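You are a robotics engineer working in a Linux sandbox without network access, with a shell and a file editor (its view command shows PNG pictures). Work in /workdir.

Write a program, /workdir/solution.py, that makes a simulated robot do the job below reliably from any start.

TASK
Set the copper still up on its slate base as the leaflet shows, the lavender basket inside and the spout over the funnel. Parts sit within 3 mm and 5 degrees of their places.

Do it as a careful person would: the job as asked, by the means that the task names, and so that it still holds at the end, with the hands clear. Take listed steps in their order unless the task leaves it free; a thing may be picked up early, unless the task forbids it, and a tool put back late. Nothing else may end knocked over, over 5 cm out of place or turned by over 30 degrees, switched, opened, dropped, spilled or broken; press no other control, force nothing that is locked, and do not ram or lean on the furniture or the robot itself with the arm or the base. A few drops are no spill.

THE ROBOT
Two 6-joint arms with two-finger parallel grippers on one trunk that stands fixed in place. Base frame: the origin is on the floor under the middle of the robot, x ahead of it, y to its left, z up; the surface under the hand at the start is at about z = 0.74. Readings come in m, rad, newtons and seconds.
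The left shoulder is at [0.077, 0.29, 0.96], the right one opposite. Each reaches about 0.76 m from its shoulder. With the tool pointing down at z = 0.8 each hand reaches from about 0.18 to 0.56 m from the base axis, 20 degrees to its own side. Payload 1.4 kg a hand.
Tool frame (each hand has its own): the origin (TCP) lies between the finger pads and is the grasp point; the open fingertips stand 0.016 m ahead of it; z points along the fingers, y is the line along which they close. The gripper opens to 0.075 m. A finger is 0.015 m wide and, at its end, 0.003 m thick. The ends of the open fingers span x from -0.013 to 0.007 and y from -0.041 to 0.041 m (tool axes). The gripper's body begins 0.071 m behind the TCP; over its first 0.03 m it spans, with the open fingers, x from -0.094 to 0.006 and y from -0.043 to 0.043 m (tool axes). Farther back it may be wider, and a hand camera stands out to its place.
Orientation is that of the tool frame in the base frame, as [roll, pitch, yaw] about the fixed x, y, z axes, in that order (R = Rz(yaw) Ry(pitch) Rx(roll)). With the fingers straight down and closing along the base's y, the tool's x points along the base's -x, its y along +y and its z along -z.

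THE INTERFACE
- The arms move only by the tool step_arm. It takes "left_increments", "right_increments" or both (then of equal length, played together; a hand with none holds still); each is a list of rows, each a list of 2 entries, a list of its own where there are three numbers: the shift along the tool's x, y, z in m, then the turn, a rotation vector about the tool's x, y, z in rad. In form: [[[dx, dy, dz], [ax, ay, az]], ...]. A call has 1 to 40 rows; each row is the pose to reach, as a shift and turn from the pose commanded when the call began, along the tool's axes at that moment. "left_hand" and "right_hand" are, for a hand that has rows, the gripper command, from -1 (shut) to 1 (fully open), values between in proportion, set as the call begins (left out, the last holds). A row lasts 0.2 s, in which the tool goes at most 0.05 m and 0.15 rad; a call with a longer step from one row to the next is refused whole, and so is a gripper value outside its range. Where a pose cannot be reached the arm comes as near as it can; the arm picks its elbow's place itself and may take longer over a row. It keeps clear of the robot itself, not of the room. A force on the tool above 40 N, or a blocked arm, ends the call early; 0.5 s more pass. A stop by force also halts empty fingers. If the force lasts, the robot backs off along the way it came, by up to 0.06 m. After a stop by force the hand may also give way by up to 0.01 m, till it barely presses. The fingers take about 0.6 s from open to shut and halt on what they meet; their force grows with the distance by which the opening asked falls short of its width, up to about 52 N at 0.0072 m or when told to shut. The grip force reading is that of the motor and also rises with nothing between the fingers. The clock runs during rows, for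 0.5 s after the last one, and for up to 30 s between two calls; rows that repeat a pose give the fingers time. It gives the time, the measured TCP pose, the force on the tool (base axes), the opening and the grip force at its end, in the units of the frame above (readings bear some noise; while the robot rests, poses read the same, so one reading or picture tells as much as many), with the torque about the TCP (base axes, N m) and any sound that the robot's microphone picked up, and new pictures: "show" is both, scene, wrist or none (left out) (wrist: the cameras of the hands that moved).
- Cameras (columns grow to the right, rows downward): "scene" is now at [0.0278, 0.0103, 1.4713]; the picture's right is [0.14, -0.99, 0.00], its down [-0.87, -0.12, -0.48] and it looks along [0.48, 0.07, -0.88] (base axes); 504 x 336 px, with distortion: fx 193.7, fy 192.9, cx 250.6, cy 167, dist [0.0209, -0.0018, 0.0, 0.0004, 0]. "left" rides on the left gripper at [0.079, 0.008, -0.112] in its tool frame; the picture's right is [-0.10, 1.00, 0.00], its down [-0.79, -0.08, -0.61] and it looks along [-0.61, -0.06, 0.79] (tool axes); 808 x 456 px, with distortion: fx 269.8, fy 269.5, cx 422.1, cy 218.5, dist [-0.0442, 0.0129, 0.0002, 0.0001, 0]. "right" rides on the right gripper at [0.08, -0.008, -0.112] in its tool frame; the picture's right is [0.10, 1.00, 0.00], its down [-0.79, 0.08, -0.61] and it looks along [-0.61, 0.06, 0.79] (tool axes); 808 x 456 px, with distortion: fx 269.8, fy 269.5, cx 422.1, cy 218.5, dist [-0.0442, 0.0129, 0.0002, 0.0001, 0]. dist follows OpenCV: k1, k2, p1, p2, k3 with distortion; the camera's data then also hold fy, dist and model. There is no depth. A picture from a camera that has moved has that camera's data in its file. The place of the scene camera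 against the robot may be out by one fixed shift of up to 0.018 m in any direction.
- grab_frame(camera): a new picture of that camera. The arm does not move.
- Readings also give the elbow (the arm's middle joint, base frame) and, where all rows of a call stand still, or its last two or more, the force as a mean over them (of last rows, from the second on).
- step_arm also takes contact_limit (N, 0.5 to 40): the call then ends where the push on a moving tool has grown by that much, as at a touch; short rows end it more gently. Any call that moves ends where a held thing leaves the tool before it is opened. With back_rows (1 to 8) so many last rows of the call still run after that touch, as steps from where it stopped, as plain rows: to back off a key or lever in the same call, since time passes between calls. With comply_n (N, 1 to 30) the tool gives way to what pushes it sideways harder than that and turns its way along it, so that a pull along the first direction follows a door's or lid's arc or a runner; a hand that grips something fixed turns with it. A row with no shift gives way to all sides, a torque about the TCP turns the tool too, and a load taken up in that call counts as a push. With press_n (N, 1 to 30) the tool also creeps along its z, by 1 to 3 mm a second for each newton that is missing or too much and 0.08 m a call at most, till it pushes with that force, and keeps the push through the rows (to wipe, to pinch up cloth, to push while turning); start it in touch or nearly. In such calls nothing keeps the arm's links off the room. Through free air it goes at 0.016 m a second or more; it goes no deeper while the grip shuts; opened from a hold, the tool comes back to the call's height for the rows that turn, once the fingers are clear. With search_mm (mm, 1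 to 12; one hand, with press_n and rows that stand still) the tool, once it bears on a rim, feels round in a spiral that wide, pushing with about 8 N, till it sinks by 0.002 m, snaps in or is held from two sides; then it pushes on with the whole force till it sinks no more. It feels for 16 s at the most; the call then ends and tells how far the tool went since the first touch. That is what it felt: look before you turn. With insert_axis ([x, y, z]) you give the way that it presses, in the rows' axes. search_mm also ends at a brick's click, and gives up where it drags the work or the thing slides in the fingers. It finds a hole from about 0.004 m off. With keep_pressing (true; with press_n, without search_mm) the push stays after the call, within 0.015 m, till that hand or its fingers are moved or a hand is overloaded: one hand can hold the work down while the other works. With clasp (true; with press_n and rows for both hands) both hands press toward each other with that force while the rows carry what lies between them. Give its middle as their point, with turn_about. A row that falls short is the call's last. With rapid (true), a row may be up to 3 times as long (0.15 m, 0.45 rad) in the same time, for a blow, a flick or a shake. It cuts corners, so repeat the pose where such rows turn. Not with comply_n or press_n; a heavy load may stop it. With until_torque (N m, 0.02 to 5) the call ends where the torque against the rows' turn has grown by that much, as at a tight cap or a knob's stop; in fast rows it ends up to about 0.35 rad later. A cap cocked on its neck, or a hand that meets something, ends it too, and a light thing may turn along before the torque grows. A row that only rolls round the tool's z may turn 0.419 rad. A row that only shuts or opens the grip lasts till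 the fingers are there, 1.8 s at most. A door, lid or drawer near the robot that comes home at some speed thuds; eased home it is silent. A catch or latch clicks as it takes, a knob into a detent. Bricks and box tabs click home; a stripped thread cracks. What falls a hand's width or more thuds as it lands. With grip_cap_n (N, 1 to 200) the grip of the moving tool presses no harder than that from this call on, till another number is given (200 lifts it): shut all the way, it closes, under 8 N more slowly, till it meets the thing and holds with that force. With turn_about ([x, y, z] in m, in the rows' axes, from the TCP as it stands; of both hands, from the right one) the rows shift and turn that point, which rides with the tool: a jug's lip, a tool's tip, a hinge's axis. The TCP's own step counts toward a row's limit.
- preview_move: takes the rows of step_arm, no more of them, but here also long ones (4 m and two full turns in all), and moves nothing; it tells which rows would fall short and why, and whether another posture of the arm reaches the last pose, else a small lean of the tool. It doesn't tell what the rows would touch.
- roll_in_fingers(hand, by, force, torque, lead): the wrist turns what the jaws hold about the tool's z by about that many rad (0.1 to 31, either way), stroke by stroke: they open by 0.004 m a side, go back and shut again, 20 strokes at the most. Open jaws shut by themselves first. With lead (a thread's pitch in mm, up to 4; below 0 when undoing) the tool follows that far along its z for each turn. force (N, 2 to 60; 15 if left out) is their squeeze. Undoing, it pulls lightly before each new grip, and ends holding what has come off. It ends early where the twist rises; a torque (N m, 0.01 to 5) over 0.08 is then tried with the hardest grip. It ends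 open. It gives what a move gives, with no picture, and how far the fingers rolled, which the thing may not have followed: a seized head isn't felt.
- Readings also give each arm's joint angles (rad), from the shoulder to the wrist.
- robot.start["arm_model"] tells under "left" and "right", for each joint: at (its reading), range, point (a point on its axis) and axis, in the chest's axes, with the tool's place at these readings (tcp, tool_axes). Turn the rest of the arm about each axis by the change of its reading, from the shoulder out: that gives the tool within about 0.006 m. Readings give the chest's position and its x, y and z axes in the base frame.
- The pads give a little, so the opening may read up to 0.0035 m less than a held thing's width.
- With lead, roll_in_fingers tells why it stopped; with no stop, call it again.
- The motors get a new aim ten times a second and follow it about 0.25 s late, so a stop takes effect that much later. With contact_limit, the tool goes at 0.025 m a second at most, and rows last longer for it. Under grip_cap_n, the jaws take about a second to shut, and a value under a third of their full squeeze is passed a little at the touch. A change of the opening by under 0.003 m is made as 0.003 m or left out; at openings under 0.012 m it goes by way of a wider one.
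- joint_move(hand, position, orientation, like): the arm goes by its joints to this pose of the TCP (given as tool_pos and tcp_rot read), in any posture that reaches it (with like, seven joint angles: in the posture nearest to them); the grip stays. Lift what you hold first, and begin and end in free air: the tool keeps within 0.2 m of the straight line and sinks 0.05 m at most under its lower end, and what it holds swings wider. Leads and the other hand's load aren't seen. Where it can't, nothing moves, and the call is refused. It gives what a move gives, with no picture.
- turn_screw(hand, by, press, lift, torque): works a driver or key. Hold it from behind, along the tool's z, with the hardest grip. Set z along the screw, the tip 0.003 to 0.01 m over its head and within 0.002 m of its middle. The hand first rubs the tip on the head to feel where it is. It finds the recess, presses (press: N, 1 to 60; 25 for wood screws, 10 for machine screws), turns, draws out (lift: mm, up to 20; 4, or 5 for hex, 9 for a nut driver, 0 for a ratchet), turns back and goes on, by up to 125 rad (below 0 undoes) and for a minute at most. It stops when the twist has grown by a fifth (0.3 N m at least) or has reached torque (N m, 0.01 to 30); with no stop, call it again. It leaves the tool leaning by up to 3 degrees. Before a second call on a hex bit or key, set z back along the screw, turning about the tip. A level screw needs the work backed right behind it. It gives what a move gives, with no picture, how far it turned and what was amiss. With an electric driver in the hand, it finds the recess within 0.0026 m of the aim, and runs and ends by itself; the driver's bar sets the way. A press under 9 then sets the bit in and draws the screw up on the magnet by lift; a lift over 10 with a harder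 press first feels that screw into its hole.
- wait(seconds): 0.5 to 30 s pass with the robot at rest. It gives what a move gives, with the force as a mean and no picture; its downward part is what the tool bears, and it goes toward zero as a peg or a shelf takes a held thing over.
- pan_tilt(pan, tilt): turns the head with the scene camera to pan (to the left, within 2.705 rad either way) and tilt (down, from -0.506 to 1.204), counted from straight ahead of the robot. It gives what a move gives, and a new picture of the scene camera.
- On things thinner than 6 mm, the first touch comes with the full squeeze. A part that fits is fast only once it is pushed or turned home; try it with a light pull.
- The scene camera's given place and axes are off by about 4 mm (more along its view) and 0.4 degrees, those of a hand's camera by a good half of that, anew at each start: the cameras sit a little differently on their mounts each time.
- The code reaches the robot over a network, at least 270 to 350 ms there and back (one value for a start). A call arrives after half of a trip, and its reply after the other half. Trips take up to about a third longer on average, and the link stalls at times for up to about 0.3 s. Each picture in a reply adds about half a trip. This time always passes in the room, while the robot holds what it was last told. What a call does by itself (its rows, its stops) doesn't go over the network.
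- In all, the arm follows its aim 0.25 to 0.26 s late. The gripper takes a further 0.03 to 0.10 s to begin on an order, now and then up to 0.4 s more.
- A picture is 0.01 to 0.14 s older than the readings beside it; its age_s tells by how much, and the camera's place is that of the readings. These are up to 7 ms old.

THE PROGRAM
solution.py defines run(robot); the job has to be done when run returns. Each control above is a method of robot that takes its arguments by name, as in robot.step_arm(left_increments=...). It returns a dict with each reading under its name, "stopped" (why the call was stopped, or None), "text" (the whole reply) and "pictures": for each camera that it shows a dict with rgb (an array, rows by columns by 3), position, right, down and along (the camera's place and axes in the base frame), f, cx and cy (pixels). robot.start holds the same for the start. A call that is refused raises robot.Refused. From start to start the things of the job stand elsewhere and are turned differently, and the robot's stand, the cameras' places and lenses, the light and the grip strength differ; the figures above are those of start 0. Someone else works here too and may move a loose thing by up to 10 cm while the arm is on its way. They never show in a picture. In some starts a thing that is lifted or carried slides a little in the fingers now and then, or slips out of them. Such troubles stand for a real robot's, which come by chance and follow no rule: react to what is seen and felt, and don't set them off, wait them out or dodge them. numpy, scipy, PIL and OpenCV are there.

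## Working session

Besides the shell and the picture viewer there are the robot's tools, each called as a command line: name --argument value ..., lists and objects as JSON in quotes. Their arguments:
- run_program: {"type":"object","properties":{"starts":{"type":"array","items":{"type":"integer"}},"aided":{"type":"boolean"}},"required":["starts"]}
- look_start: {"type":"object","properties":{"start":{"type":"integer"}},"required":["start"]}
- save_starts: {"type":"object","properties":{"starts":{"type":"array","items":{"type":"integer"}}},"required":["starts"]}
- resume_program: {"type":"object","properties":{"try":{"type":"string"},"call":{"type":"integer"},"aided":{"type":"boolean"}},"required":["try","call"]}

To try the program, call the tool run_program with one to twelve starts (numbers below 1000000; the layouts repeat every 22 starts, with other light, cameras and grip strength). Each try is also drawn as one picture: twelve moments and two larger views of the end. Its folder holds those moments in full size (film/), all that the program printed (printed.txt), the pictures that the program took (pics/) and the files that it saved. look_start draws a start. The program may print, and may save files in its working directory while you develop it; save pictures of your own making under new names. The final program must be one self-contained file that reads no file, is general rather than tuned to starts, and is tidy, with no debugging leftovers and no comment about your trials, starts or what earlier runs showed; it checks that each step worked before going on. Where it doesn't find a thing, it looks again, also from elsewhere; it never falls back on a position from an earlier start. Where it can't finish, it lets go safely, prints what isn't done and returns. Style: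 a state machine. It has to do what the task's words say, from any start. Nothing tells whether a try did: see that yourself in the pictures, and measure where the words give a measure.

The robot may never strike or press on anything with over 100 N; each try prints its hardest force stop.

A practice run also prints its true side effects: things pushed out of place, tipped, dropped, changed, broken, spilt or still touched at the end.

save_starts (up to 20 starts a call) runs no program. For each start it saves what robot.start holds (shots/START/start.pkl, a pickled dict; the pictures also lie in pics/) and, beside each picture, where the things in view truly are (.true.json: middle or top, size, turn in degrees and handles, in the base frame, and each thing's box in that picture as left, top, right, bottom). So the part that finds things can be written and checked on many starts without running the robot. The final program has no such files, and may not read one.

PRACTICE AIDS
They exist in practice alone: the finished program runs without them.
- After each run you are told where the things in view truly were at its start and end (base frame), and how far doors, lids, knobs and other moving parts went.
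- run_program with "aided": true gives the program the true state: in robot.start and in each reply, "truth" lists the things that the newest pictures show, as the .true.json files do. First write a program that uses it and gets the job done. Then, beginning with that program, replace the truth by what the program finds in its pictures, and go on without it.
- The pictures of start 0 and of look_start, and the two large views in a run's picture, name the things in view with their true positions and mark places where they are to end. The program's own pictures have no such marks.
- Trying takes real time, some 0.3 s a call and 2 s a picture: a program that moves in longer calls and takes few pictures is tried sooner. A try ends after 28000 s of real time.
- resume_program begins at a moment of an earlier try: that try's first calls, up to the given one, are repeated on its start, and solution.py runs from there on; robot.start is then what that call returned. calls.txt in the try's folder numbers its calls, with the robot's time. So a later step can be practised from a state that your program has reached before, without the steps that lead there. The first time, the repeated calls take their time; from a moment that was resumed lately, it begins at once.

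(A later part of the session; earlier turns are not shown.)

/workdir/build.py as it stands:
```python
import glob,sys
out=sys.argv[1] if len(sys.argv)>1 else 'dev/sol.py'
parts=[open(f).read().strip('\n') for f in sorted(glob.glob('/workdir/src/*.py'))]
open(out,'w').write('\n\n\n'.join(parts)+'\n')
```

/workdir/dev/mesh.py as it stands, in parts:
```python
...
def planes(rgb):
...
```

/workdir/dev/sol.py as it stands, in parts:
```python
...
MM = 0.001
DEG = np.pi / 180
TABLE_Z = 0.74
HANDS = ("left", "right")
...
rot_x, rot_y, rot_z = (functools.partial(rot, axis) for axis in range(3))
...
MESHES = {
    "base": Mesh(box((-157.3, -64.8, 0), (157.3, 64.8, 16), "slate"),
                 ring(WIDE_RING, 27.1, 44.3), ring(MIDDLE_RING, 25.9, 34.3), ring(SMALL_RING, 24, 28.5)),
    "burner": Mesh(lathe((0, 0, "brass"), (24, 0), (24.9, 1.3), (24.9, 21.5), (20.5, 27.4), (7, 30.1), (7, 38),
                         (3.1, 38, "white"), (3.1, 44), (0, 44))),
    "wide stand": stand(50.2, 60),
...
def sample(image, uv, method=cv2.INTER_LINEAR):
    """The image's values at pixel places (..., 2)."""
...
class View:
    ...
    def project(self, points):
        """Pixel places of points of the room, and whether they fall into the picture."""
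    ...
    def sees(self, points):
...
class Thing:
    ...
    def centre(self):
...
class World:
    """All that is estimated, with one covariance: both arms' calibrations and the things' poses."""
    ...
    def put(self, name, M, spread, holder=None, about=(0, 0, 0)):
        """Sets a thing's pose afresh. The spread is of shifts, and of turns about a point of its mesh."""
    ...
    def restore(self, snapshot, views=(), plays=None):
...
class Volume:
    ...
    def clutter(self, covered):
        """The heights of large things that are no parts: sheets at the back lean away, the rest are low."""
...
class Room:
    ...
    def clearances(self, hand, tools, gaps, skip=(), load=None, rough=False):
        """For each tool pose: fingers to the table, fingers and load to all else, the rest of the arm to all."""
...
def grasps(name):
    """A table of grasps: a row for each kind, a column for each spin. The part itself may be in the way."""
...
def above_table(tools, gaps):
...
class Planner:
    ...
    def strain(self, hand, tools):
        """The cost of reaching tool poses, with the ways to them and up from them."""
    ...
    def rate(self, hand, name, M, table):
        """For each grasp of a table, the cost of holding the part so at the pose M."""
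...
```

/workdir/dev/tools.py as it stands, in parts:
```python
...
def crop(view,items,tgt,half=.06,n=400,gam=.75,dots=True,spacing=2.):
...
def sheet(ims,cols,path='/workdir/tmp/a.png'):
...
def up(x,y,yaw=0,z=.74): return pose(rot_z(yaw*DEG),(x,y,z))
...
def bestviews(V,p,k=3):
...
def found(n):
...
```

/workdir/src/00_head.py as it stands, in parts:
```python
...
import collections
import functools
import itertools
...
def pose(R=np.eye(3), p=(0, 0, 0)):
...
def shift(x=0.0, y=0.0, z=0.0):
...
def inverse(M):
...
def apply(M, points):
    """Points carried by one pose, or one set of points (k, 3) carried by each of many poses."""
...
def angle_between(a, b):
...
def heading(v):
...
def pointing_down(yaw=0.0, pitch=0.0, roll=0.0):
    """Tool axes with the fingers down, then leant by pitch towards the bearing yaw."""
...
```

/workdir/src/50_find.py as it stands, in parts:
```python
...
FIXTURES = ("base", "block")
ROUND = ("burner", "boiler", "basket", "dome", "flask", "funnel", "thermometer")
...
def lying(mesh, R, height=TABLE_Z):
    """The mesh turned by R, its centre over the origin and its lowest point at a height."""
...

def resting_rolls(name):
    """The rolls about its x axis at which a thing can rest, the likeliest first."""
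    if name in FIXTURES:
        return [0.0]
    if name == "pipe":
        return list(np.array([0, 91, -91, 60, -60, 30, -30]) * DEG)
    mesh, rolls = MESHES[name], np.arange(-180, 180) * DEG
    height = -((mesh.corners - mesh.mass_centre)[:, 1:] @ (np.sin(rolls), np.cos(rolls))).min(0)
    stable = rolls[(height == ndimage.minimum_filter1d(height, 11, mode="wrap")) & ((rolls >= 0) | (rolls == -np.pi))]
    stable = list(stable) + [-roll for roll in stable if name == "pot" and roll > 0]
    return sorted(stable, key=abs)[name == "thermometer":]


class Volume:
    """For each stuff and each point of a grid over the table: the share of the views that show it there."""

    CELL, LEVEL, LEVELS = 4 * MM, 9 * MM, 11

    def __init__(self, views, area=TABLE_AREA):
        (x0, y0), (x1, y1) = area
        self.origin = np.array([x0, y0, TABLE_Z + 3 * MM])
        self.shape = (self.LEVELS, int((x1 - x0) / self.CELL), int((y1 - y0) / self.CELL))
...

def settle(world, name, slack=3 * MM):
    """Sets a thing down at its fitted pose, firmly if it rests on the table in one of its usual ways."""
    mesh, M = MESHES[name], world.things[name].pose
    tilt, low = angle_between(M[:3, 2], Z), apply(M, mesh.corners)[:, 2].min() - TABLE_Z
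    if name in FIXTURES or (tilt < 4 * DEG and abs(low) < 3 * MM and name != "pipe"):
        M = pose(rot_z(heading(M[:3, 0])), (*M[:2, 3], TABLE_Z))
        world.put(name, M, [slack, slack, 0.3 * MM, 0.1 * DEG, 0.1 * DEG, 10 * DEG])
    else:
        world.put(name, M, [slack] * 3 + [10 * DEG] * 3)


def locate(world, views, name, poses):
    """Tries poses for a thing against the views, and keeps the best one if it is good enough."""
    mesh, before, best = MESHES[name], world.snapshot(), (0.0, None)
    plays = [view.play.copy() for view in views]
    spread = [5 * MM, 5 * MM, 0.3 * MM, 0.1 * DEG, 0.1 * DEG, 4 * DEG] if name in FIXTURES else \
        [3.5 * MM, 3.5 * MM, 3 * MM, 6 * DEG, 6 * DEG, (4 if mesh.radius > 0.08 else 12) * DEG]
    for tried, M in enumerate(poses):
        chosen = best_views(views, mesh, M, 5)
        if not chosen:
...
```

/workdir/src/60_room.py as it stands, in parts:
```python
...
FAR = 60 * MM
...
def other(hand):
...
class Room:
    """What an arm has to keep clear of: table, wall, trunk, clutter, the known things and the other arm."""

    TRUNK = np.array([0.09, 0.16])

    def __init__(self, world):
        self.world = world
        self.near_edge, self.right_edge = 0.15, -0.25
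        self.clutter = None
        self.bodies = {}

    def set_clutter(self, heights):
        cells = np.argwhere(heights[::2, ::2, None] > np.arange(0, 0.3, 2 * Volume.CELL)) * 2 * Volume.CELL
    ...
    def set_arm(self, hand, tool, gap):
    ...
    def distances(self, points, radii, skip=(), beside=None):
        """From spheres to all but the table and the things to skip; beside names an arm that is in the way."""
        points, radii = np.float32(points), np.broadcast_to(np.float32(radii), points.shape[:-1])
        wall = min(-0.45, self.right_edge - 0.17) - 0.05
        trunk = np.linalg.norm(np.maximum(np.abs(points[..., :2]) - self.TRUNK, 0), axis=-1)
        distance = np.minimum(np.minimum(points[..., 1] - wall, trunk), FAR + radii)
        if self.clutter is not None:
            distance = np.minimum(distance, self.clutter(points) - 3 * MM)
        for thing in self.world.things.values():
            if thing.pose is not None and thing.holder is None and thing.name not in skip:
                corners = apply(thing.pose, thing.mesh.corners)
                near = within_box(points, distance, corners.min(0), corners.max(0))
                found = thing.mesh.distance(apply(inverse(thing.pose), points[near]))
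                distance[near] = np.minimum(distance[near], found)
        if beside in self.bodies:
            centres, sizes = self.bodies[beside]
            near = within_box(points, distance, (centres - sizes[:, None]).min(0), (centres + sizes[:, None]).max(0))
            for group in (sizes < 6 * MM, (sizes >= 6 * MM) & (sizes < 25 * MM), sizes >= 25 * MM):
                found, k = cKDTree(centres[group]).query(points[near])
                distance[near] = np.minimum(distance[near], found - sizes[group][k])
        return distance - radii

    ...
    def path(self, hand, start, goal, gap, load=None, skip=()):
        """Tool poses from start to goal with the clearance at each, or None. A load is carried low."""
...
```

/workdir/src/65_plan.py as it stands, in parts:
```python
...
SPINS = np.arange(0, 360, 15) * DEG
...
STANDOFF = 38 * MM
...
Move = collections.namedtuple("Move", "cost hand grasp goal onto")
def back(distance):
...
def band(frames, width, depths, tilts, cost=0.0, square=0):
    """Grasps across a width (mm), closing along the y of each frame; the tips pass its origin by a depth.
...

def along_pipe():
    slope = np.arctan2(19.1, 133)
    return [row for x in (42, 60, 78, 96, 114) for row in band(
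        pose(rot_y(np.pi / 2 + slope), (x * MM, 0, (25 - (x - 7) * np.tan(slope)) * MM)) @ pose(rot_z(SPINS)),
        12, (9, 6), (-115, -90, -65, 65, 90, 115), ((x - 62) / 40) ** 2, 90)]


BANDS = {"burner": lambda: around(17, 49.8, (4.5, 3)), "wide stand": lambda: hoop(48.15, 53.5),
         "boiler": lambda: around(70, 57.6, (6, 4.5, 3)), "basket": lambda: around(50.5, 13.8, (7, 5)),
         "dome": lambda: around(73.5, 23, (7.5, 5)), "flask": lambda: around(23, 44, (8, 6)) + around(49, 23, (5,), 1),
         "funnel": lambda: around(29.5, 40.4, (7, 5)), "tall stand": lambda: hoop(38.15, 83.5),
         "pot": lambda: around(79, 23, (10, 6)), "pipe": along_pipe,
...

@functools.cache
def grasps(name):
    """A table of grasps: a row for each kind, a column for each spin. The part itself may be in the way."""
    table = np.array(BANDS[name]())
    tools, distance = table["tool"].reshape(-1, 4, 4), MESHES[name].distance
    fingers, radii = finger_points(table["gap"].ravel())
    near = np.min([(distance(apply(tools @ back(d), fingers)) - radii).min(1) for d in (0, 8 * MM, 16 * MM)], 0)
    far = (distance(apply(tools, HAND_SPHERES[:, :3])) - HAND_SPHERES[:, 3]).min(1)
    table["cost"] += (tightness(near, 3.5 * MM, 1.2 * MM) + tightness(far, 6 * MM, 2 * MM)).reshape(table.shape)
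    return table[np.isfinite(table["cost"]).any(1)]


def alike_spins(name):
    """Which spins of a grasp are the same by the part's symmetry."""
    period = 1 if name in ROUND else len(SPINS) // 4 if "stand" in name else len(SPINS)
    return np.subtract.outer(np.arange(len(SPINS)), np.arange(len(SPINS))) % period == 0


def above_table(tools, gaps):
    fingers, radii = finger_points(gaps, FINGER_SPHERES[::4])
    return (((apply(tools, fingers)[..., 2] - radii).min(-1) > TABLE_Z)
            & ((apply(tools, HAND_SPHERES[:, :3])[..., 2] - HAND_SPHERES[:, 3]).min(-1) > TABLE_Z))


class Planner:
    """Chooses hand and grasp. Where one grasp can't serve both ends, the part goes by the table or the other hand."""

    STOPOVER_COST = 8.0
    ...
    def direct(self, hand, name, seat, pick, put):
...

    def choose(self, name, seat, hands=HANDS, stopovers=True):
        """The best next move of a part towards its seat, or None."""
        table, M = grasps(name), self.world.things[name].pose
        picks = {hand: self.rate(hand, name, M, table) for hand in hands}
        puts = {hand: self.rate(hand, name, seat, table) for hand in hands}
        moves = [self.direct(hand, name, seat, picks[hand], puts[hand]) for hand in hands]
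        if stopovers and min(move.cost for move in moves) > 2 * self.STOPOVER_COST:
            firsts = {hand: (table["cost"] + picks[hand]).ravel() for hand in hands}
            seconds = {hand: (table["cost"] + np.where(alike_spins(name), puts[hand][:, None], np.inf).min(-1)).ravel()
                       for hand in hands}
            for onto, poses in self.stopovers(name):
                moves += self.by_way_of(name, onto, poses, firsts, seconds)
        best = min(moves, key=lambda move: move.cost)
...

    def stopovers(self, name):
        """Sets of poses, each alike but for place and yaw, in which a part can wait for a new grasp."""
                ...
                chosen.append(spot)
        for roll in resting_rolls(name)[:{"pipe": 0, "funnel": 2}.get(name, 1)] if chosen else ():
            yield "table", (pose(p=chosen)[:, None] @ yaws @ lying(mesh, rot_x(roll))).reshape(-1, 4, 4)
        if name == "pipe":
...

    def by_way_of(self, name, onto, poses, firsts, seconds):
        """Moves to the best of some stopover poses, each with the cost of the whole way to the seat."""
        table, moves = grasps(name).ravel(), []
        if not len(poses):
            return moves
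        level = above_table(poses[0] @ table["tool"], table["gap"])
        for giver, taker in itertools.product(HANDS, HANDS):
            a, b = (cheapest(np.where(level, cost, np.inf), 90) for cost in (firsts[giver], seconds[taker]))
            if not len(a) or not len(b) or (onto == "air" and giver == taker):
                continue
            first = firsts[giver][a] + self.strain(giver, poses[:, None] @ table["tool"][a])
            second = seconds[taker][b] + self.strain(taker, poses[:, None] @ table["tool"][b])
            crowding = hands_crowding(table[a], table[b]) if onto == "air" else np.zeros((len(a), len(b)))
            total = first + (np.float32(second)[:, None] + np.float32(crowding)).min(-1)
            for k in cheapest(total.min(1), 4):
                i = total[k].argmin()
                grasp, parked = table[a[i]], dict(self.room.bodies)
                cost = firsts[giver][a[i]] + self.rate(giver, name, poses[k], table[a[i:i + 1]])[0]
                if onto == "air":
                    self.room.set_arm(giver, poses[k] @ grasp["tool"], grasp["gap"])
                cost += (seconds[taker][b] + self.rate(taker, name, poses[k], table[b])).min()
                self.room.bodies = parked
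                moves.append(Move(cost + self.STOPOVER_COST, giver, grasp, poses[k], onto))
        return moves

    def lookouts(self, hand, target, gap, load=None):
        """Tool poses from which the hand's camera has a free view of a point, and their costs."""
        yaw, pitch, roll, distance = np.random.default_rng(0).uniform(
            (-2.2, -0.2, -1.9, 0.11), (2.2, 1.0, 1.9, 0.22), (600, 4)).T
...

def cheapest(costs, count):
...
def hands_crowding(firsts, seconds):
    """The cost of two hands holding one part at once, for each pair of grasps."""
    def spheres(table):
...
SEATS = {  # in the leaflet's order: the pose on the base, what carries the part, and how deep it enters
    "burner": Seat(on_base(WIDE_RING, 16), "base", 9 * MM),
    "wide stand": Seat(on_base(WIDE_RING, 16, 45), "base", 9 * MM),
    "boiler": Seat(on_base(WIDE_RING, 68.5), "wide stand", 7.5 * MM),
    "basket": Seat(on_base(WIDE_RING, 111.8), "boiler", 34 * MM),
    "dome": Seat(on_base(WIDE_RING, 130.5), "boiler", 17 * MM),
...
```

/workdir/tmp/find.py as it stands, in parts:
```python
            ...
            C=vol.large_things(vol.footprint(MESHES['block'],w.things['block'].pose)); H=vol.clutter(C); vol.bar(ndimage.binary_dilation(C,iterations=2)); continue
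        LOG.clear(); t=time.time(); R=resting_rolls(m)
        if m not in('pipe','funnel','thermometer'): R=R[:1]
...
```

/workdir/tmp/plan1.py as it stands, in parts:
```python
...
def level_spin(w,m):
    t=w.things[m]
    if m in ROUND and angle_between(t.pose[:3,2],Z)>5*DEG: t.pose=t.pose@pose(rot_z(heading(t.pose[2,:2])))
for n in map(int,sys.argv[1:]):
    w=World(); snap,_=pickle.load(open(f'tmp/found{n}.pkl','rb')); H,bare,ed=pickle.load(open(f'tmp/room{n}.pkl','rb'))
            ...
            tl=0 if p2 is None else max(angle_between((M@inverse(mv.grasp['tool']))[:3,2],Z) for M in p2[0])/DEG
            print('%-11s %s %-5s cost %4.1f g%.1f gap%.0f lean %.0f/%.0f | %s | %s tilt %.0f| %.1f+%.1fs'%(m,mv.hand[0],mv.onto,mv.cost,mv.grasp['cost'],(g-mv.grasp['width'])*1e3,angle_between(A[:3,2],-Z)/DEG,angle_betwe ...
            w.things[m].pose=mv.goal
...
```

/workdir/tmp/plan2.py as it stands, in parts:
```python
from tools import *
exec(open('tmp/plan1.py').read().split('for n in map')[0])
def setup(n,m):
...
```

```bash
cd /workdir && python - <<'E'
p='src/50_find.py'; s=open(p).read()
a=s.index('def resting_rolls'); b=s.index('class Volume')
s=s[:a]+'''@functools.cache
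def resting_rolls(name):
    """The rolls about its x axis at which a thing can rest on the table, the likeliest first."""
    if name in FIXTURES:
        return [0.0]
    if name == "pipe":
        return [91 * DEG, -91 * DEG]
    mesh, rolls = MESHES[name], np.arange(-180, 180) * DEG
    height = -((mesh.corners - mesh.mass_centre)[:, 1:] @ (np.sin(rolls), np.cos(rolls))).min(0)
    stable = rolls[(height == ndimage.minimum_filter1d(height, 11, mode="wrap")) & ((rolls >= 0) | (rolls == -np.pi))]
    stable = list(stable) + [-roll for roll in stable if name == "pot" and roll > 0]
    return sorted(stable, key=abs)[name == "thermometer":]


def likely_rolls(name):
    """The resting rolls, and those of the pipe when it leans on something."""
    return resting_rolls(name) + [roll * DEG for roll in (0, 60, -60, 30, -30) if name == "pipe"]


def levelled(name, M):
    """The same pose; a round part that leans is spun so that its x axis is level."""
    if name in ROUND and np.hypot(*M[2, :2]) > 0.05:
        return M @ pose(rot_z(heading(M[2, :2]) - np.pi / 2))
    return M


'''+s[b:]
a=s.index('def settle'); b=s.index('def locate(')
s=s[:a]+'''def settle(world, name, slack=3 * MM):
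    """Sets a thing down at its fitted pose, firmly if it rests on the table in one of its usual ways."""
    mesh, M = MESHES[name], levelled(name, world.things[name].pose)
    low = apply(M, mesh.corners)[:, 2].min() - TABLE_Z
    for roll in resting_rolls(name):
        if name in FIXTURES or (angle_between(M[2, :3], rot_x(roll)[2]) < 4 * DEG and abs(low) < 3 * MM):
            M = shift(*apply(M, mesh.centre)[:2]) @ lying(mesh, rot_z(heading(M[:3, 0])) @ rot_x(roll))
            tip = (0.1 if abs(np.sin(roll)) < 0.01 else 0.7) * DEG
            return world.put(name, M, [slack, slack, 0.3 * MM, tip, tip, 10 * DEG], about=mesh.centre)
    world.put(name, M, [slack] * 3 + [10 * DEG] * 3, about=mesh.centre)


'''+s[b:]
open(p,'w').write(s)
p='src/65_plan.py'; s=open(p).read()
a=s.index('def along_pipe'); b=s.index('BANDS =')
s=s[:a]+'''def along_pipe():
    slope, rows = np.arctan2(19.1, 133), []
    for x, half in itertools.product((42, 62, 88, 114), (0, SPINS[1] / 2)):
        frames = pose(rot_y(np.pi / 2 + slope), (x * MM, 0, (25 - (x - 7) * np.tan(slope)) * MM)) @ pose(rot_z(SPINS + half))
        rows += band(frames, 12, (9, 6.5, 4), (-115, -90, -65, 65, 90, 115), ((x - 62) / 40) ** 2, 90)
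    for x, z in ((0, 2.5), (140, -22.5)):
        rows += band(shift(x * MM, 0, z * MM) @ pose(rot_z(SPINS)), 20.6, (6,), range(-140, 141, 20), 14, 90)
    return rows


'''+s[b:]
s=s.replace("@ yaws @ lying(mesh, rot_x(roll))).reshape","@ yaws @ lying(mesh, rot_x(roll))).reshape")
s=s.replace('''for roll in resting_rolls(name)[:{"pipe": 0, "funnel": 2}.get(name, 1)] if chosen else ():''','''for roll in resting_rolls(name)[:2 if name in ("pipe", "funnel") else 1] if chosen else ():''')
open(p,'w').write(s)
p='tmp/plan1.py'; s=open(p).read()
a=s.index('    if m in ROUND'); b=s.index('for n in map')
s=s[:a]+"    t.pose=levelled(m,t.pose); settle(w,m) if abs(apply(t.pose,t.mesh.corners)[:,2].min()-.74)<.003 else 0\n"+s[b:]
s=s.replace("            print('%-11s","            if mv.cost>5 or p1 is None or p2 is None or mv.onto!='seat' or k or tl>10: print('%-11s")
open(p,'w').write(s)
E
sed -i 's/R=resting_rolls(m)/R=likely_rolls(m)/' tmp/find.py
python build.py; ./py tmp/plan1.py 0 2 4 6 8 11 > tmp/f1.txt & ./py tmp/plan1.py 13 15 17 19 21 31 > tmp/f2.txt; wait; cat tmp/f1.txt tmp/f2.txt
```

```text
== 0 [ 0.27 -0.32]
thermometer r table cost 13.1 g1.2 gap18 lean 5/5 | n20 c30 z0 | n17 c26 z0 tilt 95| 0.5+0.2s [ 0.31 -0.25  0.75]
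thermometer r seat  cost  2.3 g0.3 gap18 lean 25/70 | n14 c27 z0 | n28 c13 z0 tilt 95| 0.2+0.4s 
== 2 [ 0.27 -0.25]
pot         r table cost 11.5 g1.2 gap18 lean 30/30 | n29 c18 z0 | n14 c19 z0 tilt 7| 0.9+0.1s [ 0.56 -0.19  0.74]
pot         r seat  cost  3.1 g1.9 gap18 lean 40/40 | n27 c18 z0 | n22 c12 z16 tilt 11| 0.3+0.2s 
thermometer r seat  cost  2.2 g0.3 gap18 lean 25/70 | n14 c27 z0 | n29 c13 z0 tilt 95| 0.2+0.4s 
== 4 [ 0.26 -0.32]
funnel      r seat  cost 17.6 g6.6 gap18 lean 17/70 | n20 c10 z0 | n19 c12 z10 tilt 59| 0.9+0.4s 
pipe        r seat  cost  4.1 g1.4 gap18 lean 1/90 | n21 c28 z0 | n20 c13 z0 tilt 95| 0.6+0.4s 
thermometer r seat  cost  2.4 g0.3 gap18 lean 25/70 | n14 c27 z0 | n26 c13 z0 tilt 95| 0.2+0.3s 
== 6 [ 0.27 -0.5 ]
pot         r table cost 10.7 g1.9 gap18 lean 40/40 | n32 c18 z0 | n14 c19 z0 tilt 4| 0.5+0.1s [ 0.47 -0.43  0.74]
pot         r seat  cost  1.3 g0.6 gap18 lean 20/20 | n21 c18 z0 | n20 c12 z16 tilt 5| 0.3+0.1s 
pipe        r air   cost 36.8 g6.4 gap10 lean 29/90 | n36 c19 z0 | n35 c-1 z0 tilt 91| 1.2+0.8s [0.34 0.19 0.97]
pipe        l seat  cost  8.1 g1.6 gap18 lean 74/46 | n17 c22 z0 | n26 c2 z70 tilt 30| 0.7+0.4s 
thermometer r seat  cost  4.5 g1.2 gap18 lean 5/90 | n29 c29 z0 | n22 c13 z16 tilt 96| 0.2+0.3s 
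== 8 [ 0.21 -0.45]
funnel      r seat  cost  2.3 g1.2 gap18 lean 31/30 | n22 c24 z0 | n12 c13 z13 tilt 59| 0.3+0.1s 
pipe NO PLAN
thermometer r seat  cost  3.0 g0.3 gap18 lean 25/70 | n29 c26 z0 | n20 c13 z16 tilt 95| 0.2+0.2s 
== 11 [ 0.19 -0.27]
pot missing
pipe        l table cost 24.6 g3.7 gap10 lean 29/29 | n41 c26 z0 | n38 c7 z106 tilt 99| 2.1+0.6s [0.39 0.43 0.75]
pipe        l seat  cost  5.7 g3.0 gap10 lean 23/68 | n15 c29 z0 | n30 c13 z0 tilt 95| 0.8+0.6s 
thermometer r table cost 16.6 g1.4 gap18 lean 15/15 | n15 c31 z0 | n18 c16 z0 tilt 95| 0.5+0.2s [ 0.25 -0.25  0.75]
thermometer r seat  cost  6.4 g1.2 gap18 lean 5/90 | n14 c23 z0 | n32 c13 z16 tilt 95| 0.2+0.5s 
== 13 [ 0.26 -0.36]
funnel      r seat  cost  3.3 g1.9 gap18 lean 22/40 | n20 c18 z0 | n12 c12 z13 tilt 59| 0.4+0.1s 
pot         r seat  cost  4.6 g1.9 gap18 lean 40/40 | n27 c18 z0 | n25 c12 z16 tilt 26| 0.3+0.2s 
pipe NO PLAN
thermometer r table cost 14.3 g1.0 gap18 lean 25/25 | n30 c30 z0 | n27 c24 z16 tilt 95| 0.5+0.3s [ 0.31 -0.29  0.75]
thermometer r seat  cost  2.6 g0.3 gap18 lean 25/70 | n15 c27 z0 | n33 c13 z0 tilt 95| 0.2+0.5s 
== 15 [ 0.16 -0.36]
pipe        r air   cost 14.5 g2.6 gap18 lean 29/46 | n23 c23 z0 | n26 c7 z0 tilt 65| 4.1+0.4s [ 0.22 -0.05  0.97]
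pipe        l seat  cost  3.3 g1.1 gap18 lean 28/18 | n31 c12 z0 | n15 c-4 z16 tilt 30| 0.5+0.1s 
thermometer r table cost 26.5 g3.0 gap10 lean 16/16 | n24 c9 z0 | n22 c4 z16 tilt 99| 0.4+0.3s [ 0.2  -0.29  0.75]
thermometer r seat  cost  2.8 g0.3 gap18 lean 25/70 | n14 c27 z0 | n33 c13 z0 tilt 95| 0.3+0.6s 
== 17 [ 0.2 -0.4]
thermometer NO PLAN
== 19 [ 0.26 -0.41]
pot         r seat  cost  4.7 g2.9 gap18 lean 50/50 | n31 c18 z0 | n23 c12 z16 tilt 18| 0.2+0.2s 
pipe        r air   cost 15.8 g3.4 gap10 lean 22/82 | n34 c20 z0 | n27 c17 z0 tilt 91| 1.4+0.5s [ 0.35 -0.    0.97]
pipe        l seat  cost  3.6 g1.5 gap18 lean 74/46 | n26 c20 z0 | n18 c7 z13 tilt 30| 0.7+0.3s 
thermometer r seat  cost  5.5 g1.9 gap18 lean 5/100 | n21 c15 z0 | n19 c13 z0 tilt 95| 0.3+0.2s 
== 21 [ 0.31 -0.37]
pipe NO PLAN
thermometer r table cost 13.2 g1.2 gap18 lean 5/5 | n19 c30 z0 | n22 c24 z16 tilt 95| 0.6+0.2s [ 0.35 -0.3   0.75]
thermometer r seat  cost  2.4 g0.3 gap18 lean 25/70 | n14 c27 z0 | n36 c13 z0 tilt 95| 0.2+0.5s 
== 31 [ 0.26 -0.41]
pot         r table cost 11.8 g2.9 gap18 lean 50/50 | n32 c18 z0 | n13 c19 z0 tilt 6| 0.4+0.1s [ 0.53 -0.35  0.74]
pot         r seat  cost  1.5 g0.6 gap18 lean 20/20 | n24 c18 z0 | n21 c12 z16 tilt 9| 0.3+0.1s 
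thermometer r seat  cost  4.7 g1.2 gap18 lean 5/90 | n19 c19 z0 | n20 c13 z0 tilt 96| 0.2+0.3s 
```

```bash
cd /workdir && cat > tmp/plan3.py <<'E'
from tools import *
import importlib.util
exec(open('tmp/plan2.py').read().split("if __name__")[0])
cases=[(8,'pipe'),(13,'pipe'),(21,'pipe'),(6,'pipe'),(17,'thermometer'),(15,'thermometer'),(4,'funnel')]
ims=[]
for n,m in cases:
    w,r,P,seat=setup(n,m); T=grasps(m); M=w.things[m].pose; print('==',n,m,M[:3,3],M[:3,0], 'clutter',r.clutter(np.float32(w.things[m].centre())))
    for h in HANDS:
        a=P.rate(h,m,M,T); b=P.rate(h,m,seat,T); ok=above_table(M@T['tool'],T['gap'])&np.isfinite(T['cost']); st=np.isfinite(P.strain(h,M@T['tool']))
        s=''
        if (ok&st).any():
            c=r.clearances(h,M@T['tool'][ok&st],T['gap'][ok&st],[m]); s=np.percentile(c*1e3,(50,100),axis=0).T.ravel().round()
        print(h,'level',ok.sum(),'reach',(ok&st).sum(),'pick',np.isfinite(a).sum(),'%.1f'%(a+T['cost']).min(),'put',np.isfinite(b).sum(),s)
    w2,V=found(n); c=w.things[m].centre(); v=bestviews(V,c,2)
    ims+=[crop(v[0],[(MESHES[m],w2.things[m].pose)],c,.13 if m=='pipe' else .07,300,spacing=4)]
sheet(ims,4)
E
./py tmp/plan3.py
```

```text
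== 8 pipe [ 0.52 -0.16  0.75] [0.77 0.64 0.  ] clutter 0.061548304
left level 639 reach 4 pick 0 inf put 333 [  1.   1.   9.  14. -20.   2.]
right level 639 reach 98 pick 20 4.4 put 781 [-1.  4.  7. 28. 31. 45.]
== 13 pipe [ 0.56 -0.23  0.75] [0.17 0.98 0.07] clutter 0.110509396
left level 2628 reach 434 pick 0 inf put 879 [ 10.  16.  -1.  28. -32.   6.]
right level 2628 reach 706 pick 64 2.8 put 272 [11. 21. -1. 25. -4. 56.]
== 21 pipe [ 0.65 -0.04  0.75] [-0.01  1.    0.  ] clutter 0.07038513
left level 639 reach 6 pick 0 inf put 1138 [ -0.   1.  33.  41. -27. -13.]
right level 639 reach 2 pick 0 inf put 413 [  1.   1.  41.  41. -34. -34.]
== 6 pipe [ 0.64 -0.24  0.75] [0.15 0.99 0.  ] clutter 0.012903234
left level 639 reach 0 pick 0 inf put 270 
right level 639 reach 42 pick 1 20.0 put 1156 [ 0.  2. -1. 20. 12. 24.]
== 17 thermometer [0.25 0.08 0.75] [ 0.6 -0.8  0. ] clutter 0.39714068
left level 106 reach 102 pick 10 3.6 put 264 [  1.   4.  60.  60. -13.  26.]
right level 106 reach 45 pick 0 inf put 70 [  0.   4.  60.  60. -31.  -5.]
== 15 thermometer [ 0.23 -0.02  0.75] [ 0.15 -0.99  0.  ] clutter 0.37616277
left level 106 reach 99 pick 0 inf put 234 [  1.   4.  54.  60. -40.  -4.]
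right level 106 reach 69 pick 1 14.0 put 46 [  1.   4.  54.  60. -38.   4.]
== 4 funnel [ 0.33 -0.08  0.74] [-0.99  0.15  0.  ] clutter 0.34687543
left level 348 reach 140 pick 0 inf put 98 [  4.  14.  19.  28. -27. -12.]
right level 348 reach 160 pick 3 12.5 put 56 [  5.  14.  16.  24. -17.   8.]
```

View /workdir/tmp/a.png

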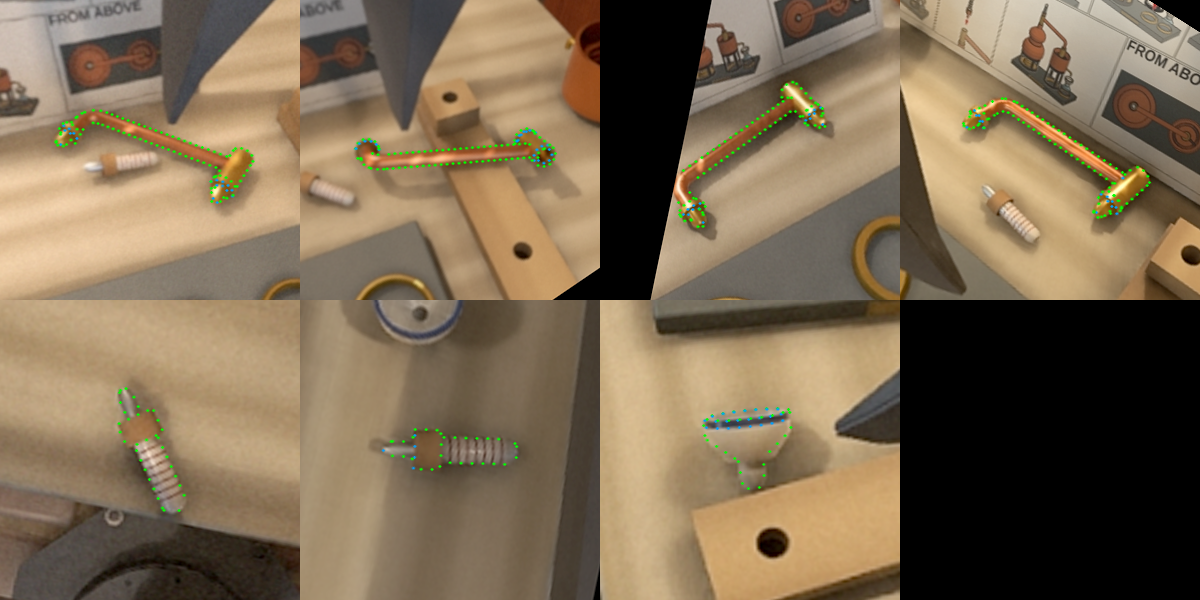

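```bash
cd /workdir && ls runs/008_start8/film | head -20; python -c "
import cv2,glob,numpy as np
f=sorted(glob.glob('runs/008_start8/film/*')); print(cv2.imread(f[0]).shape)
cv2.imwrite('tmp/a.png',np.hstack([cv2.imread(f[k]) for k in (2,8)]))"
```

```text
00_0s.png
01_6s.png
02_13s.png
03_21s.png
04_30s.png
05_36s.png
06_36s.png
07_42s.png
08_50s.png
09_56s.png
10_64s.png
11_67s.png
(400, 640, 3)
```

View /workdir/tmp/a.png

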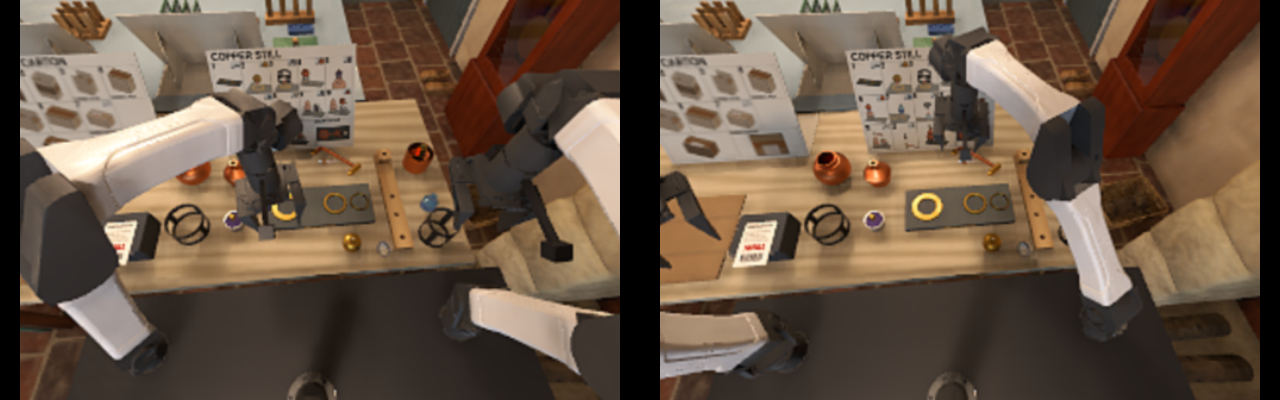

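```bash
cd /workdir && cat > tmp/plat.py <<'E'
from tools import *
w,V=found(15); ims=[]
for k in (2,9,11,13):
    v=V[k]; im=np.ascontiguousarray(((v.rgb/255.)**.6*255).astype(np.uint8))
    for x,z,c in ((0.145,0.89,(255,0,0)),(0.16,0.8,(0,255,0)),(0.173,0.74,(0,0,255))):
        P=np.column_stack([np.full(41,x),np.linspace(-.4,.4,41),np.full(41,z)]); uv,ok=v.project(P)
        for p in uv[ok]: cv2.circle(im,tuple(p.round().astype(int)),2,c,-1)
    ims.append(im)
sheet(ims,2)
E
./py tmp/plat.py
```

```text
(no output)
```

View /workdir/tmp/a.png

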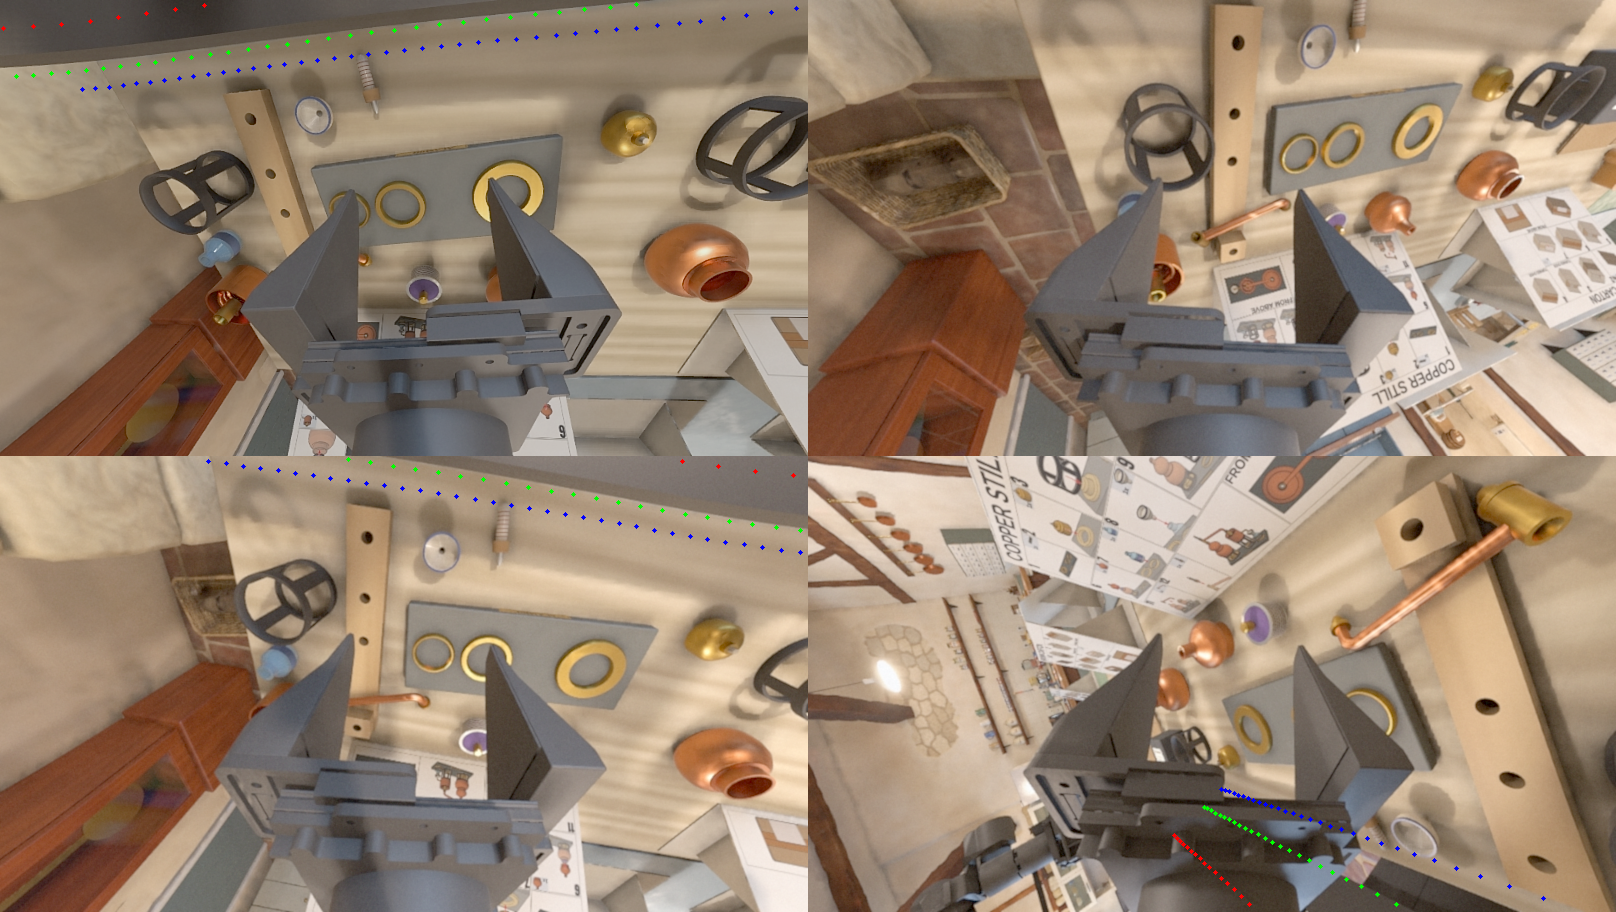

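```bash
cd /workdir && cat > tmp/plat2.py <<'E'
from tools import *
xs=np.arange(.12,.19,.001); zs=np.arange(.745,.93,.002); S=np.zeros((len(zs),len(xs))); N=S*0+1e-6
ys=np.linspace(-.3,.3,40)
P=np.stack(np.broadcast_arrays(xs[None,:,None],ys[None,None],zs[:,None,None]),-1)
for n in (15,8,17,21,4,11):
    w,V=found(n)
    for v in V:
        g=cv2.GaussianBlur(np.log(v.planes[...,0]+10),(0,0),.8); m=np.minimum(np.hypot(cv2.Sobel(g,5,1,0),cv2.Sobel(g,5,0,1)),.8)
        uv,ok=v.sees(P); k=ok.sum(-1)
        wt=1.0 if v.eye[0]<.33 else 4.0
        S+=wt*(sample(m,uv)*ok).sum(-1); N+=wt*k
R=S/N; 
from scipy.ndimage import maximum_filter
for i,j in sorted(np.argwhere((R==maximum_filter(R,7))),key=lambda a:-R[a[0],a[1]])[:6]: print('x %.3f z %.3f %.3f'%(xs[j],zs[i],R[i,j]))
cv2.imwrite('tmp/a.png',cv2.resize((R/R.max()*255).astype(np.uint8)[::-1],None,fx=4,fy=4))
E
./py tmp/plat2.py
```

```text
x 0.156 z 0.799 0.362
x 0.141 z 0.781 0.321
x 0.120 z 0.763 0.309
x 0.121 z 0.835 0.308
x 0.137 z 0.745 0.306
x 0.139 z 0.765 0.305
```

```bash
cd /workdir && python - <<'E'
p='src/60_room.py'; s=open(p).read()
s=s.replace('''    """What an arm has to keep clear of: table, wall, trunk, clutter, the known things and the other arm."""

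    TRUNK = np.array([0.09, 0.16])
''','''    """What an arm has to keep clear of: table, wall, its stand, clutter, the known things and the other arm."""

    DECK_FRONT, DECK_TOP = 0.157, 0.802
    POSTS = ((0.0, 0.0, 1.6), (0.06, 0.3, 0.97), (0.06, -0.3, 0.97))
''')
s=s.replace('''        wall = min(-0.45, self.right_edge - 0.17) - 0.05
        trunk = np.linalg.norm(np.maximum(np.abs(points[..., :2]) - self.TRUNK, 0), axis=-1)
        distance = np.minimum(np.minimum(points[..., 1] - wall, trunk), FAR + radii)
''','''        x, y, z = np.moveaxis(points, -1, 0)
        distance = np.minimum(y - min(-0.48, self.right_edge - 0.18), FAR + radii)
        distance = np.minimum(distance, np.hypot(np.maximum(x - self.DECK_FRONT, 0), np.maximum(z - self.DECK_TOP, 0)))
        for a, b, top in self.POSTS:
            distance = np.minimum(distance, np.maximum(np.hypot(x - a, y - b) - 0.05, z - top))
''')
open(p,'w').write(s)

p='src/65_plan.py'; s=open(p).read()
a=s.index('    def choose('); b=s.index('    def stopovers')
s=s[:a]+'''    @contextlib.contextmanager
    def built_up_to(self, step):
        """Imagines the parts before a step of the leaflet in their seats."""
        things = self.world.things
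        loose = {name: things[name].pose for name in list(SEATS)[:list(SEATS).index(step)]}
        for name in loose:
            things[name].pose = things["base"].pose @ SEATS[name].pose
        try:
            yield
        finally:
            for name, M in loose.items():
                things[name].pose = M

    def time_to_fetch(self, name):
        """The step before which a part has to be brought out, as the still would be in the way later; or None."""
        def cost(step):
            with self.built_up_to(step):
                return min((table["cost"] + self.rate(hand, name, M, table)).min() for hand in HANDS)

        table, M = grasps(name), self.world.things[name].pose
        steps, at_its_turn = list(SEATS)[:list(SEATS).index(name)], cost(name)
        if at_its_turn < self.STOPOVER_COST or not steps:
            return None
        costs = np.array([cost(step) for step in steps])
        return steps[np.flatnonzero(costs <= costs.min() + 1)[-1]] if costs.min() < at_its_turn - self.STOPOVER_COST else None

    def choose(self, name, seat, hands=HANDS, ways=("seat", "table", "air")):
        """The best next move of a part towards its seat, or None."""
        table, M = grasps(name), self.world.things[name].pose
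        picks = {hand: self.rate(hand, name, M, table) for hand in hands}
        with self.built_up_to(name):
            puts = {hand: self.rate(hand, name, seat, table) for hand in HANDS}
        moves = [self.direct(hand, name, seat, picks[hand], puts[hand]) for hand in hands if "seat" in ways]
        if all(move.cost > 2 * self.STOPOVER_COST for move in moves):
            firsts = {hand: (table["cost"] + picks[hand]).ravel() for hand in hands}
            seconds = {hand: (table["cost"] + np.where(alike_spins(name), puts[hand][:, None], np.inf).min(-1)).ravel()
                       for hand in HANDS}
            handed_on = {hand: np.minimum(cost, table["cost"].ravel() + 3 * self.STOPOVER_COST) for hand, cost in seconds.items()}
            for onto, poses in self.stopovers(name):
                if onto in ways and len(poses):
                    moves += self.by_way_of(name, onto, poses, firsts, handed_on if (name, onto) == ("pipe", "table") else seconds)
        return min((move for move in moves if np.isfinite(move.cost)), key=lambda move: move.cost, default=None)

'''+s[b:]
a=s.index('    def by_way_of'); b=s.index('    def lookouts')
s=s[:a]+'''    def by_way_of(self, name, onto, poses, firsts, seconds):
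        """Moves to the best of some stopover poses, each with the cost of the whole way to the seat."""
        table, moves = grasps(name).ravel(), []
        level = above_table(poses[0] @ table["tool"], table["gap"])
        for giver, taker in itertools.product(firsts, seconds):
            a, b = (cheapest(np.where(level, cost, np.inf), 90) for cost in (firsts[giver], seconds[taker]))
            if not len(a) or not len(b) or (onto == "air" and giver == taker):
                continue
            first = firsts[giver][a] + self.strain(giver, poses[:, None] @ table["tool"][a])
            second = seconds[taker][b] + self.strain(taker, poses[:, None] @ table["tool"][b])
            crowding = hands_crowding(table[a], table[b]) if onto == "air" else np.zeros((len(a), len(b)))
            total = first + (np.float32(second)[:, None] + np.float32(crowding)).min(-1)
            ranked = cheapest(total.min(1), 80)
            if not len(ranked):
                continue
            kinds = a[total[ranked].argmin(1)]
            costs = firsts[giver][kinds] + self.rate(giver, name, poses[ranked], table[kinds])
            for k in cheapest(costs + total[ranked].min(1) - first[ranked, total[ranked].argmin(1)], 6):
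                M, grasp, parked = poses[ranked[k]], table[kinds[k]], dict(self.room.bodies)
                if onto == "air":
                    self.room.set_arm(giver, M @ grasp["tool"], grasp["gap"])
                with self.built_up_to(name):
                    rest = (seconds[taker][b] + self.rate(taker, name, M, table[b])).min()
                self.room.bodies = parked
                moves.append(Move(costs[k] + rest + self.STOPOVER_COST, giver, grasp, M, onto))
        return moves

'''+s[b:]
open(p,'w').write(s)
E
sed -i 's/^import functools/import contextlib\nimport functools/' src/00_head.py
cat > tmp/plan1.py <<'E'
from tools import *
PARK={'left':pose(pointing_down(30*DEG),(0.22,0.42,1.02)),'right':pose(pointing_down(0),(0.2,-0.32,1.02))}
def level_spin(w,m):
    t=w.things[m]
    t.pose=levelled(m,t.pose); settle(w,m) if abs(apply(t.pose,t.mesh.corners)[:,2].min()-.74)<.003 else 0
for n in map(int,sys.argv[1:]):
    w=World(); snap,_=pickle.load(open(f'tmp/found{n}.pkl','rb')); H,bare,ed=pickle.load(open(f'tmp/room{n}.pkl','rb'))
    w.restore(snap); r=Room(w); r.near_edge,r.right_edge=ed; r.set_clutter(H); P=Planner(w,r)
    for h in HANDS: r.set_arm(h,PARK[h],0.03)
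    for m in SEATS:
        if w.things[m].pose is None: w.things[m].pose=up(.55,-.21)
        level_spin(w,m)
    t=time.time(); early={m:P.time_to_fetch(m) for m in SEATS}
    print('==',n,np.array(ed),{k:v for k,v in early.items() if v},'%.0fs'%(time.time()-t)); 
    agenda=[e for s in SEATS for e in [(m,('table',)) for m in early if early[m]==s]+[(s,('seat','table','air'))]]
    for m,ways in agenda:
        s=SEATS[m]; hands=HANDS
        for k in range(4):
            t=time.time(); seat=w.things['base'].pose@s.pose
            mv=P.choose(m,seat,hands,ways); t1=time.time()-t
            for h in HANDS: r.set_arm(h,PARK[h],0.03)
            if mv is None: print(m,'NO PLAN'); break
            A=w.things[m].pose@mv.grasp['tool']; B=mv.goal@mv.grasp['tool']; g=mv.grasp['gap']; t=time.time()
            load=MESHES[m].spheres.copy(); load[:,:3]=apply(inverse(mv.grasp['tool']),load[:,:3])
            p1=r.path(mv.hand,PARK[mv.hand],A@back(STANDOFF),g)
            p2=r.path(mv.hand,shift(z=.03)@A,shift(z=s.depth+.014)@B,mv.grasp['width'],load,[m])
            f=lambda p:'NONE' if p is None else 'c%.0f'%(p[1].min()*1e3)
            if mv.cost>7 or p1 is None or p2 is None or mv.onto!='seat' or k or min(p1[1].min(),p2[1].min())<.008: print('%-5s %s %-5s %4.1f g%.1f gap%.0f lean %.0f/%.0f %s %s %.0fs'%(m[:5],mv.hand[0],mv.onto,mv.cost,mv.grasp['cost'],(g-mv.grasp['width'])*1e3,angle_between(A[:3,2],-Z)/DEG,angle_between(B[:3,2],-Z)/DEG,f(p1),f(p2),t1),mv.goal[:3,3] if mv.onto!='seat' else '')
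            w.things[m].pose=mv.goal
            if mv.onto=='seat' or len(ways)==1: break
            if mv.onto=='air': r.set_arm(mv.hand,B,g); hands=[other(mv.hand)]; ways=('seat','table')
        if len(ways)>1: w.things[m].pose=seat
E
python build.py; ./py tmp/plan1.py 0 2 4 6 8 11 > tmp/f1.txt & ./py tmp/plan1.py 13 15 17 19 21 31 > tmp/f2.txt; wait; cat tmp/f1.txt tmp/f2.txt
```

```text
== 0 [ 0.27 -0.32] {} 4s
therm r table 13.0 g1.4 gap18 lean 15/15 c31 c26 0s [ 0.32 -0.25  0.75]
therm r seat   2.3 g0.3 gap18 lean 25/70 c27 c13 0s 
== 2 [ 0.27 -0.25] {} 2s
pot   r table 11.6 g1.2 gap18 lean 30/30 c18 c15 1s [ 0.39 -0.19  0.74]
pot   r seat   2.3 g1.2 gap18 lean 30/30 c18 c12 0s 
== 4 [ 0.26 -0.32] {} 2s
funne r seat  11.2 g6.9 gap10 lean 29/70 c20 c13 0s 
== 6 [ 0.27 -0.5 ] {} 2s
pot   r table 11.3 g1.9 gap18 lean 40/40 c15 c14 1s [ 0.41 -0.42  0.74]
pot   r seat   1.1 g0.6 gap18 lean 20/20 c18 c12 1s 
pipe  r air   32.7 g6.4 gap10 lean 29/90 c13 c-1 2s [0.49 0.08 0.97]
pipe NO PLAN
== 8 [ 0.21 -0.45] {} 2s
pipe  r air   23.3 g3.9 gap10 lean 25/87 c13 c17 2s [ 0.34 -0.03  0.98]
pipe NO PLAN
== 11 [ 0.19 -0.27] {} 3s
pot NO PLAN
pipe  r air   14.4 g3.2 gap10 lean 22/82 c13 c7 2s [0.42 0.15 0.97]
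pipe  l seat  21.5 g15.5 gap10 lean 57/60 c20 c13 1s 
== 13 [ 0.26 -0.36] {} 3s
pipe  r air   28.4 g15.5 gap10 lean 30/36 c16 c16 2s [0.28 0.01 0.89]
pipe NO PLAN
therm r table 14.2 g1.0 gap18 lean 25/25 c14 c15 0s [ 0.3  -0.23  0.75]
therm r seat   2.3 g0.3 gap18 lean 25/70 c27 c13 0s 
== 15 [ 0.16 -0.36] {} 2s
pipe  r seat   4.9 g2.2 gap10 lean 1/60 c23 c7 1s 
therm r table 13.5 g1.2 gap18 lean 5/5 c15 c14 1s [ 0.3  -0.23  0.75]
therm r seat   2.3 g0.3 gap18 lean 25/70 c27 c13 0s 
== 17 [ 0.2 -0.4] {} 2s
== 19 [ 0.26 -0.41] {} 1s
pipe  r air   15.8 g3.4 gap10 lean 22/82 c14 c17 1s [ 0.35 -0.    0.97]
pipe  l seat   3.6 g1.5 gap18 lean 74/46 c20 c13 1s 
== 21 [ 0.31 -0.37] {'pipe': 'wide stand'} 2s
pipe NO PLAN
pipe NO PLAN
== 31 [ 0.26 -0.41] {} 2s
pot   r table 12.2 g2.9 gap18 lean 50/50 c13 c14 0s [ 0.39 -0.32  0.74]
pot   r seat   1.5 g0.6 gap18 lean 20/20 c18 c12 0s 
```

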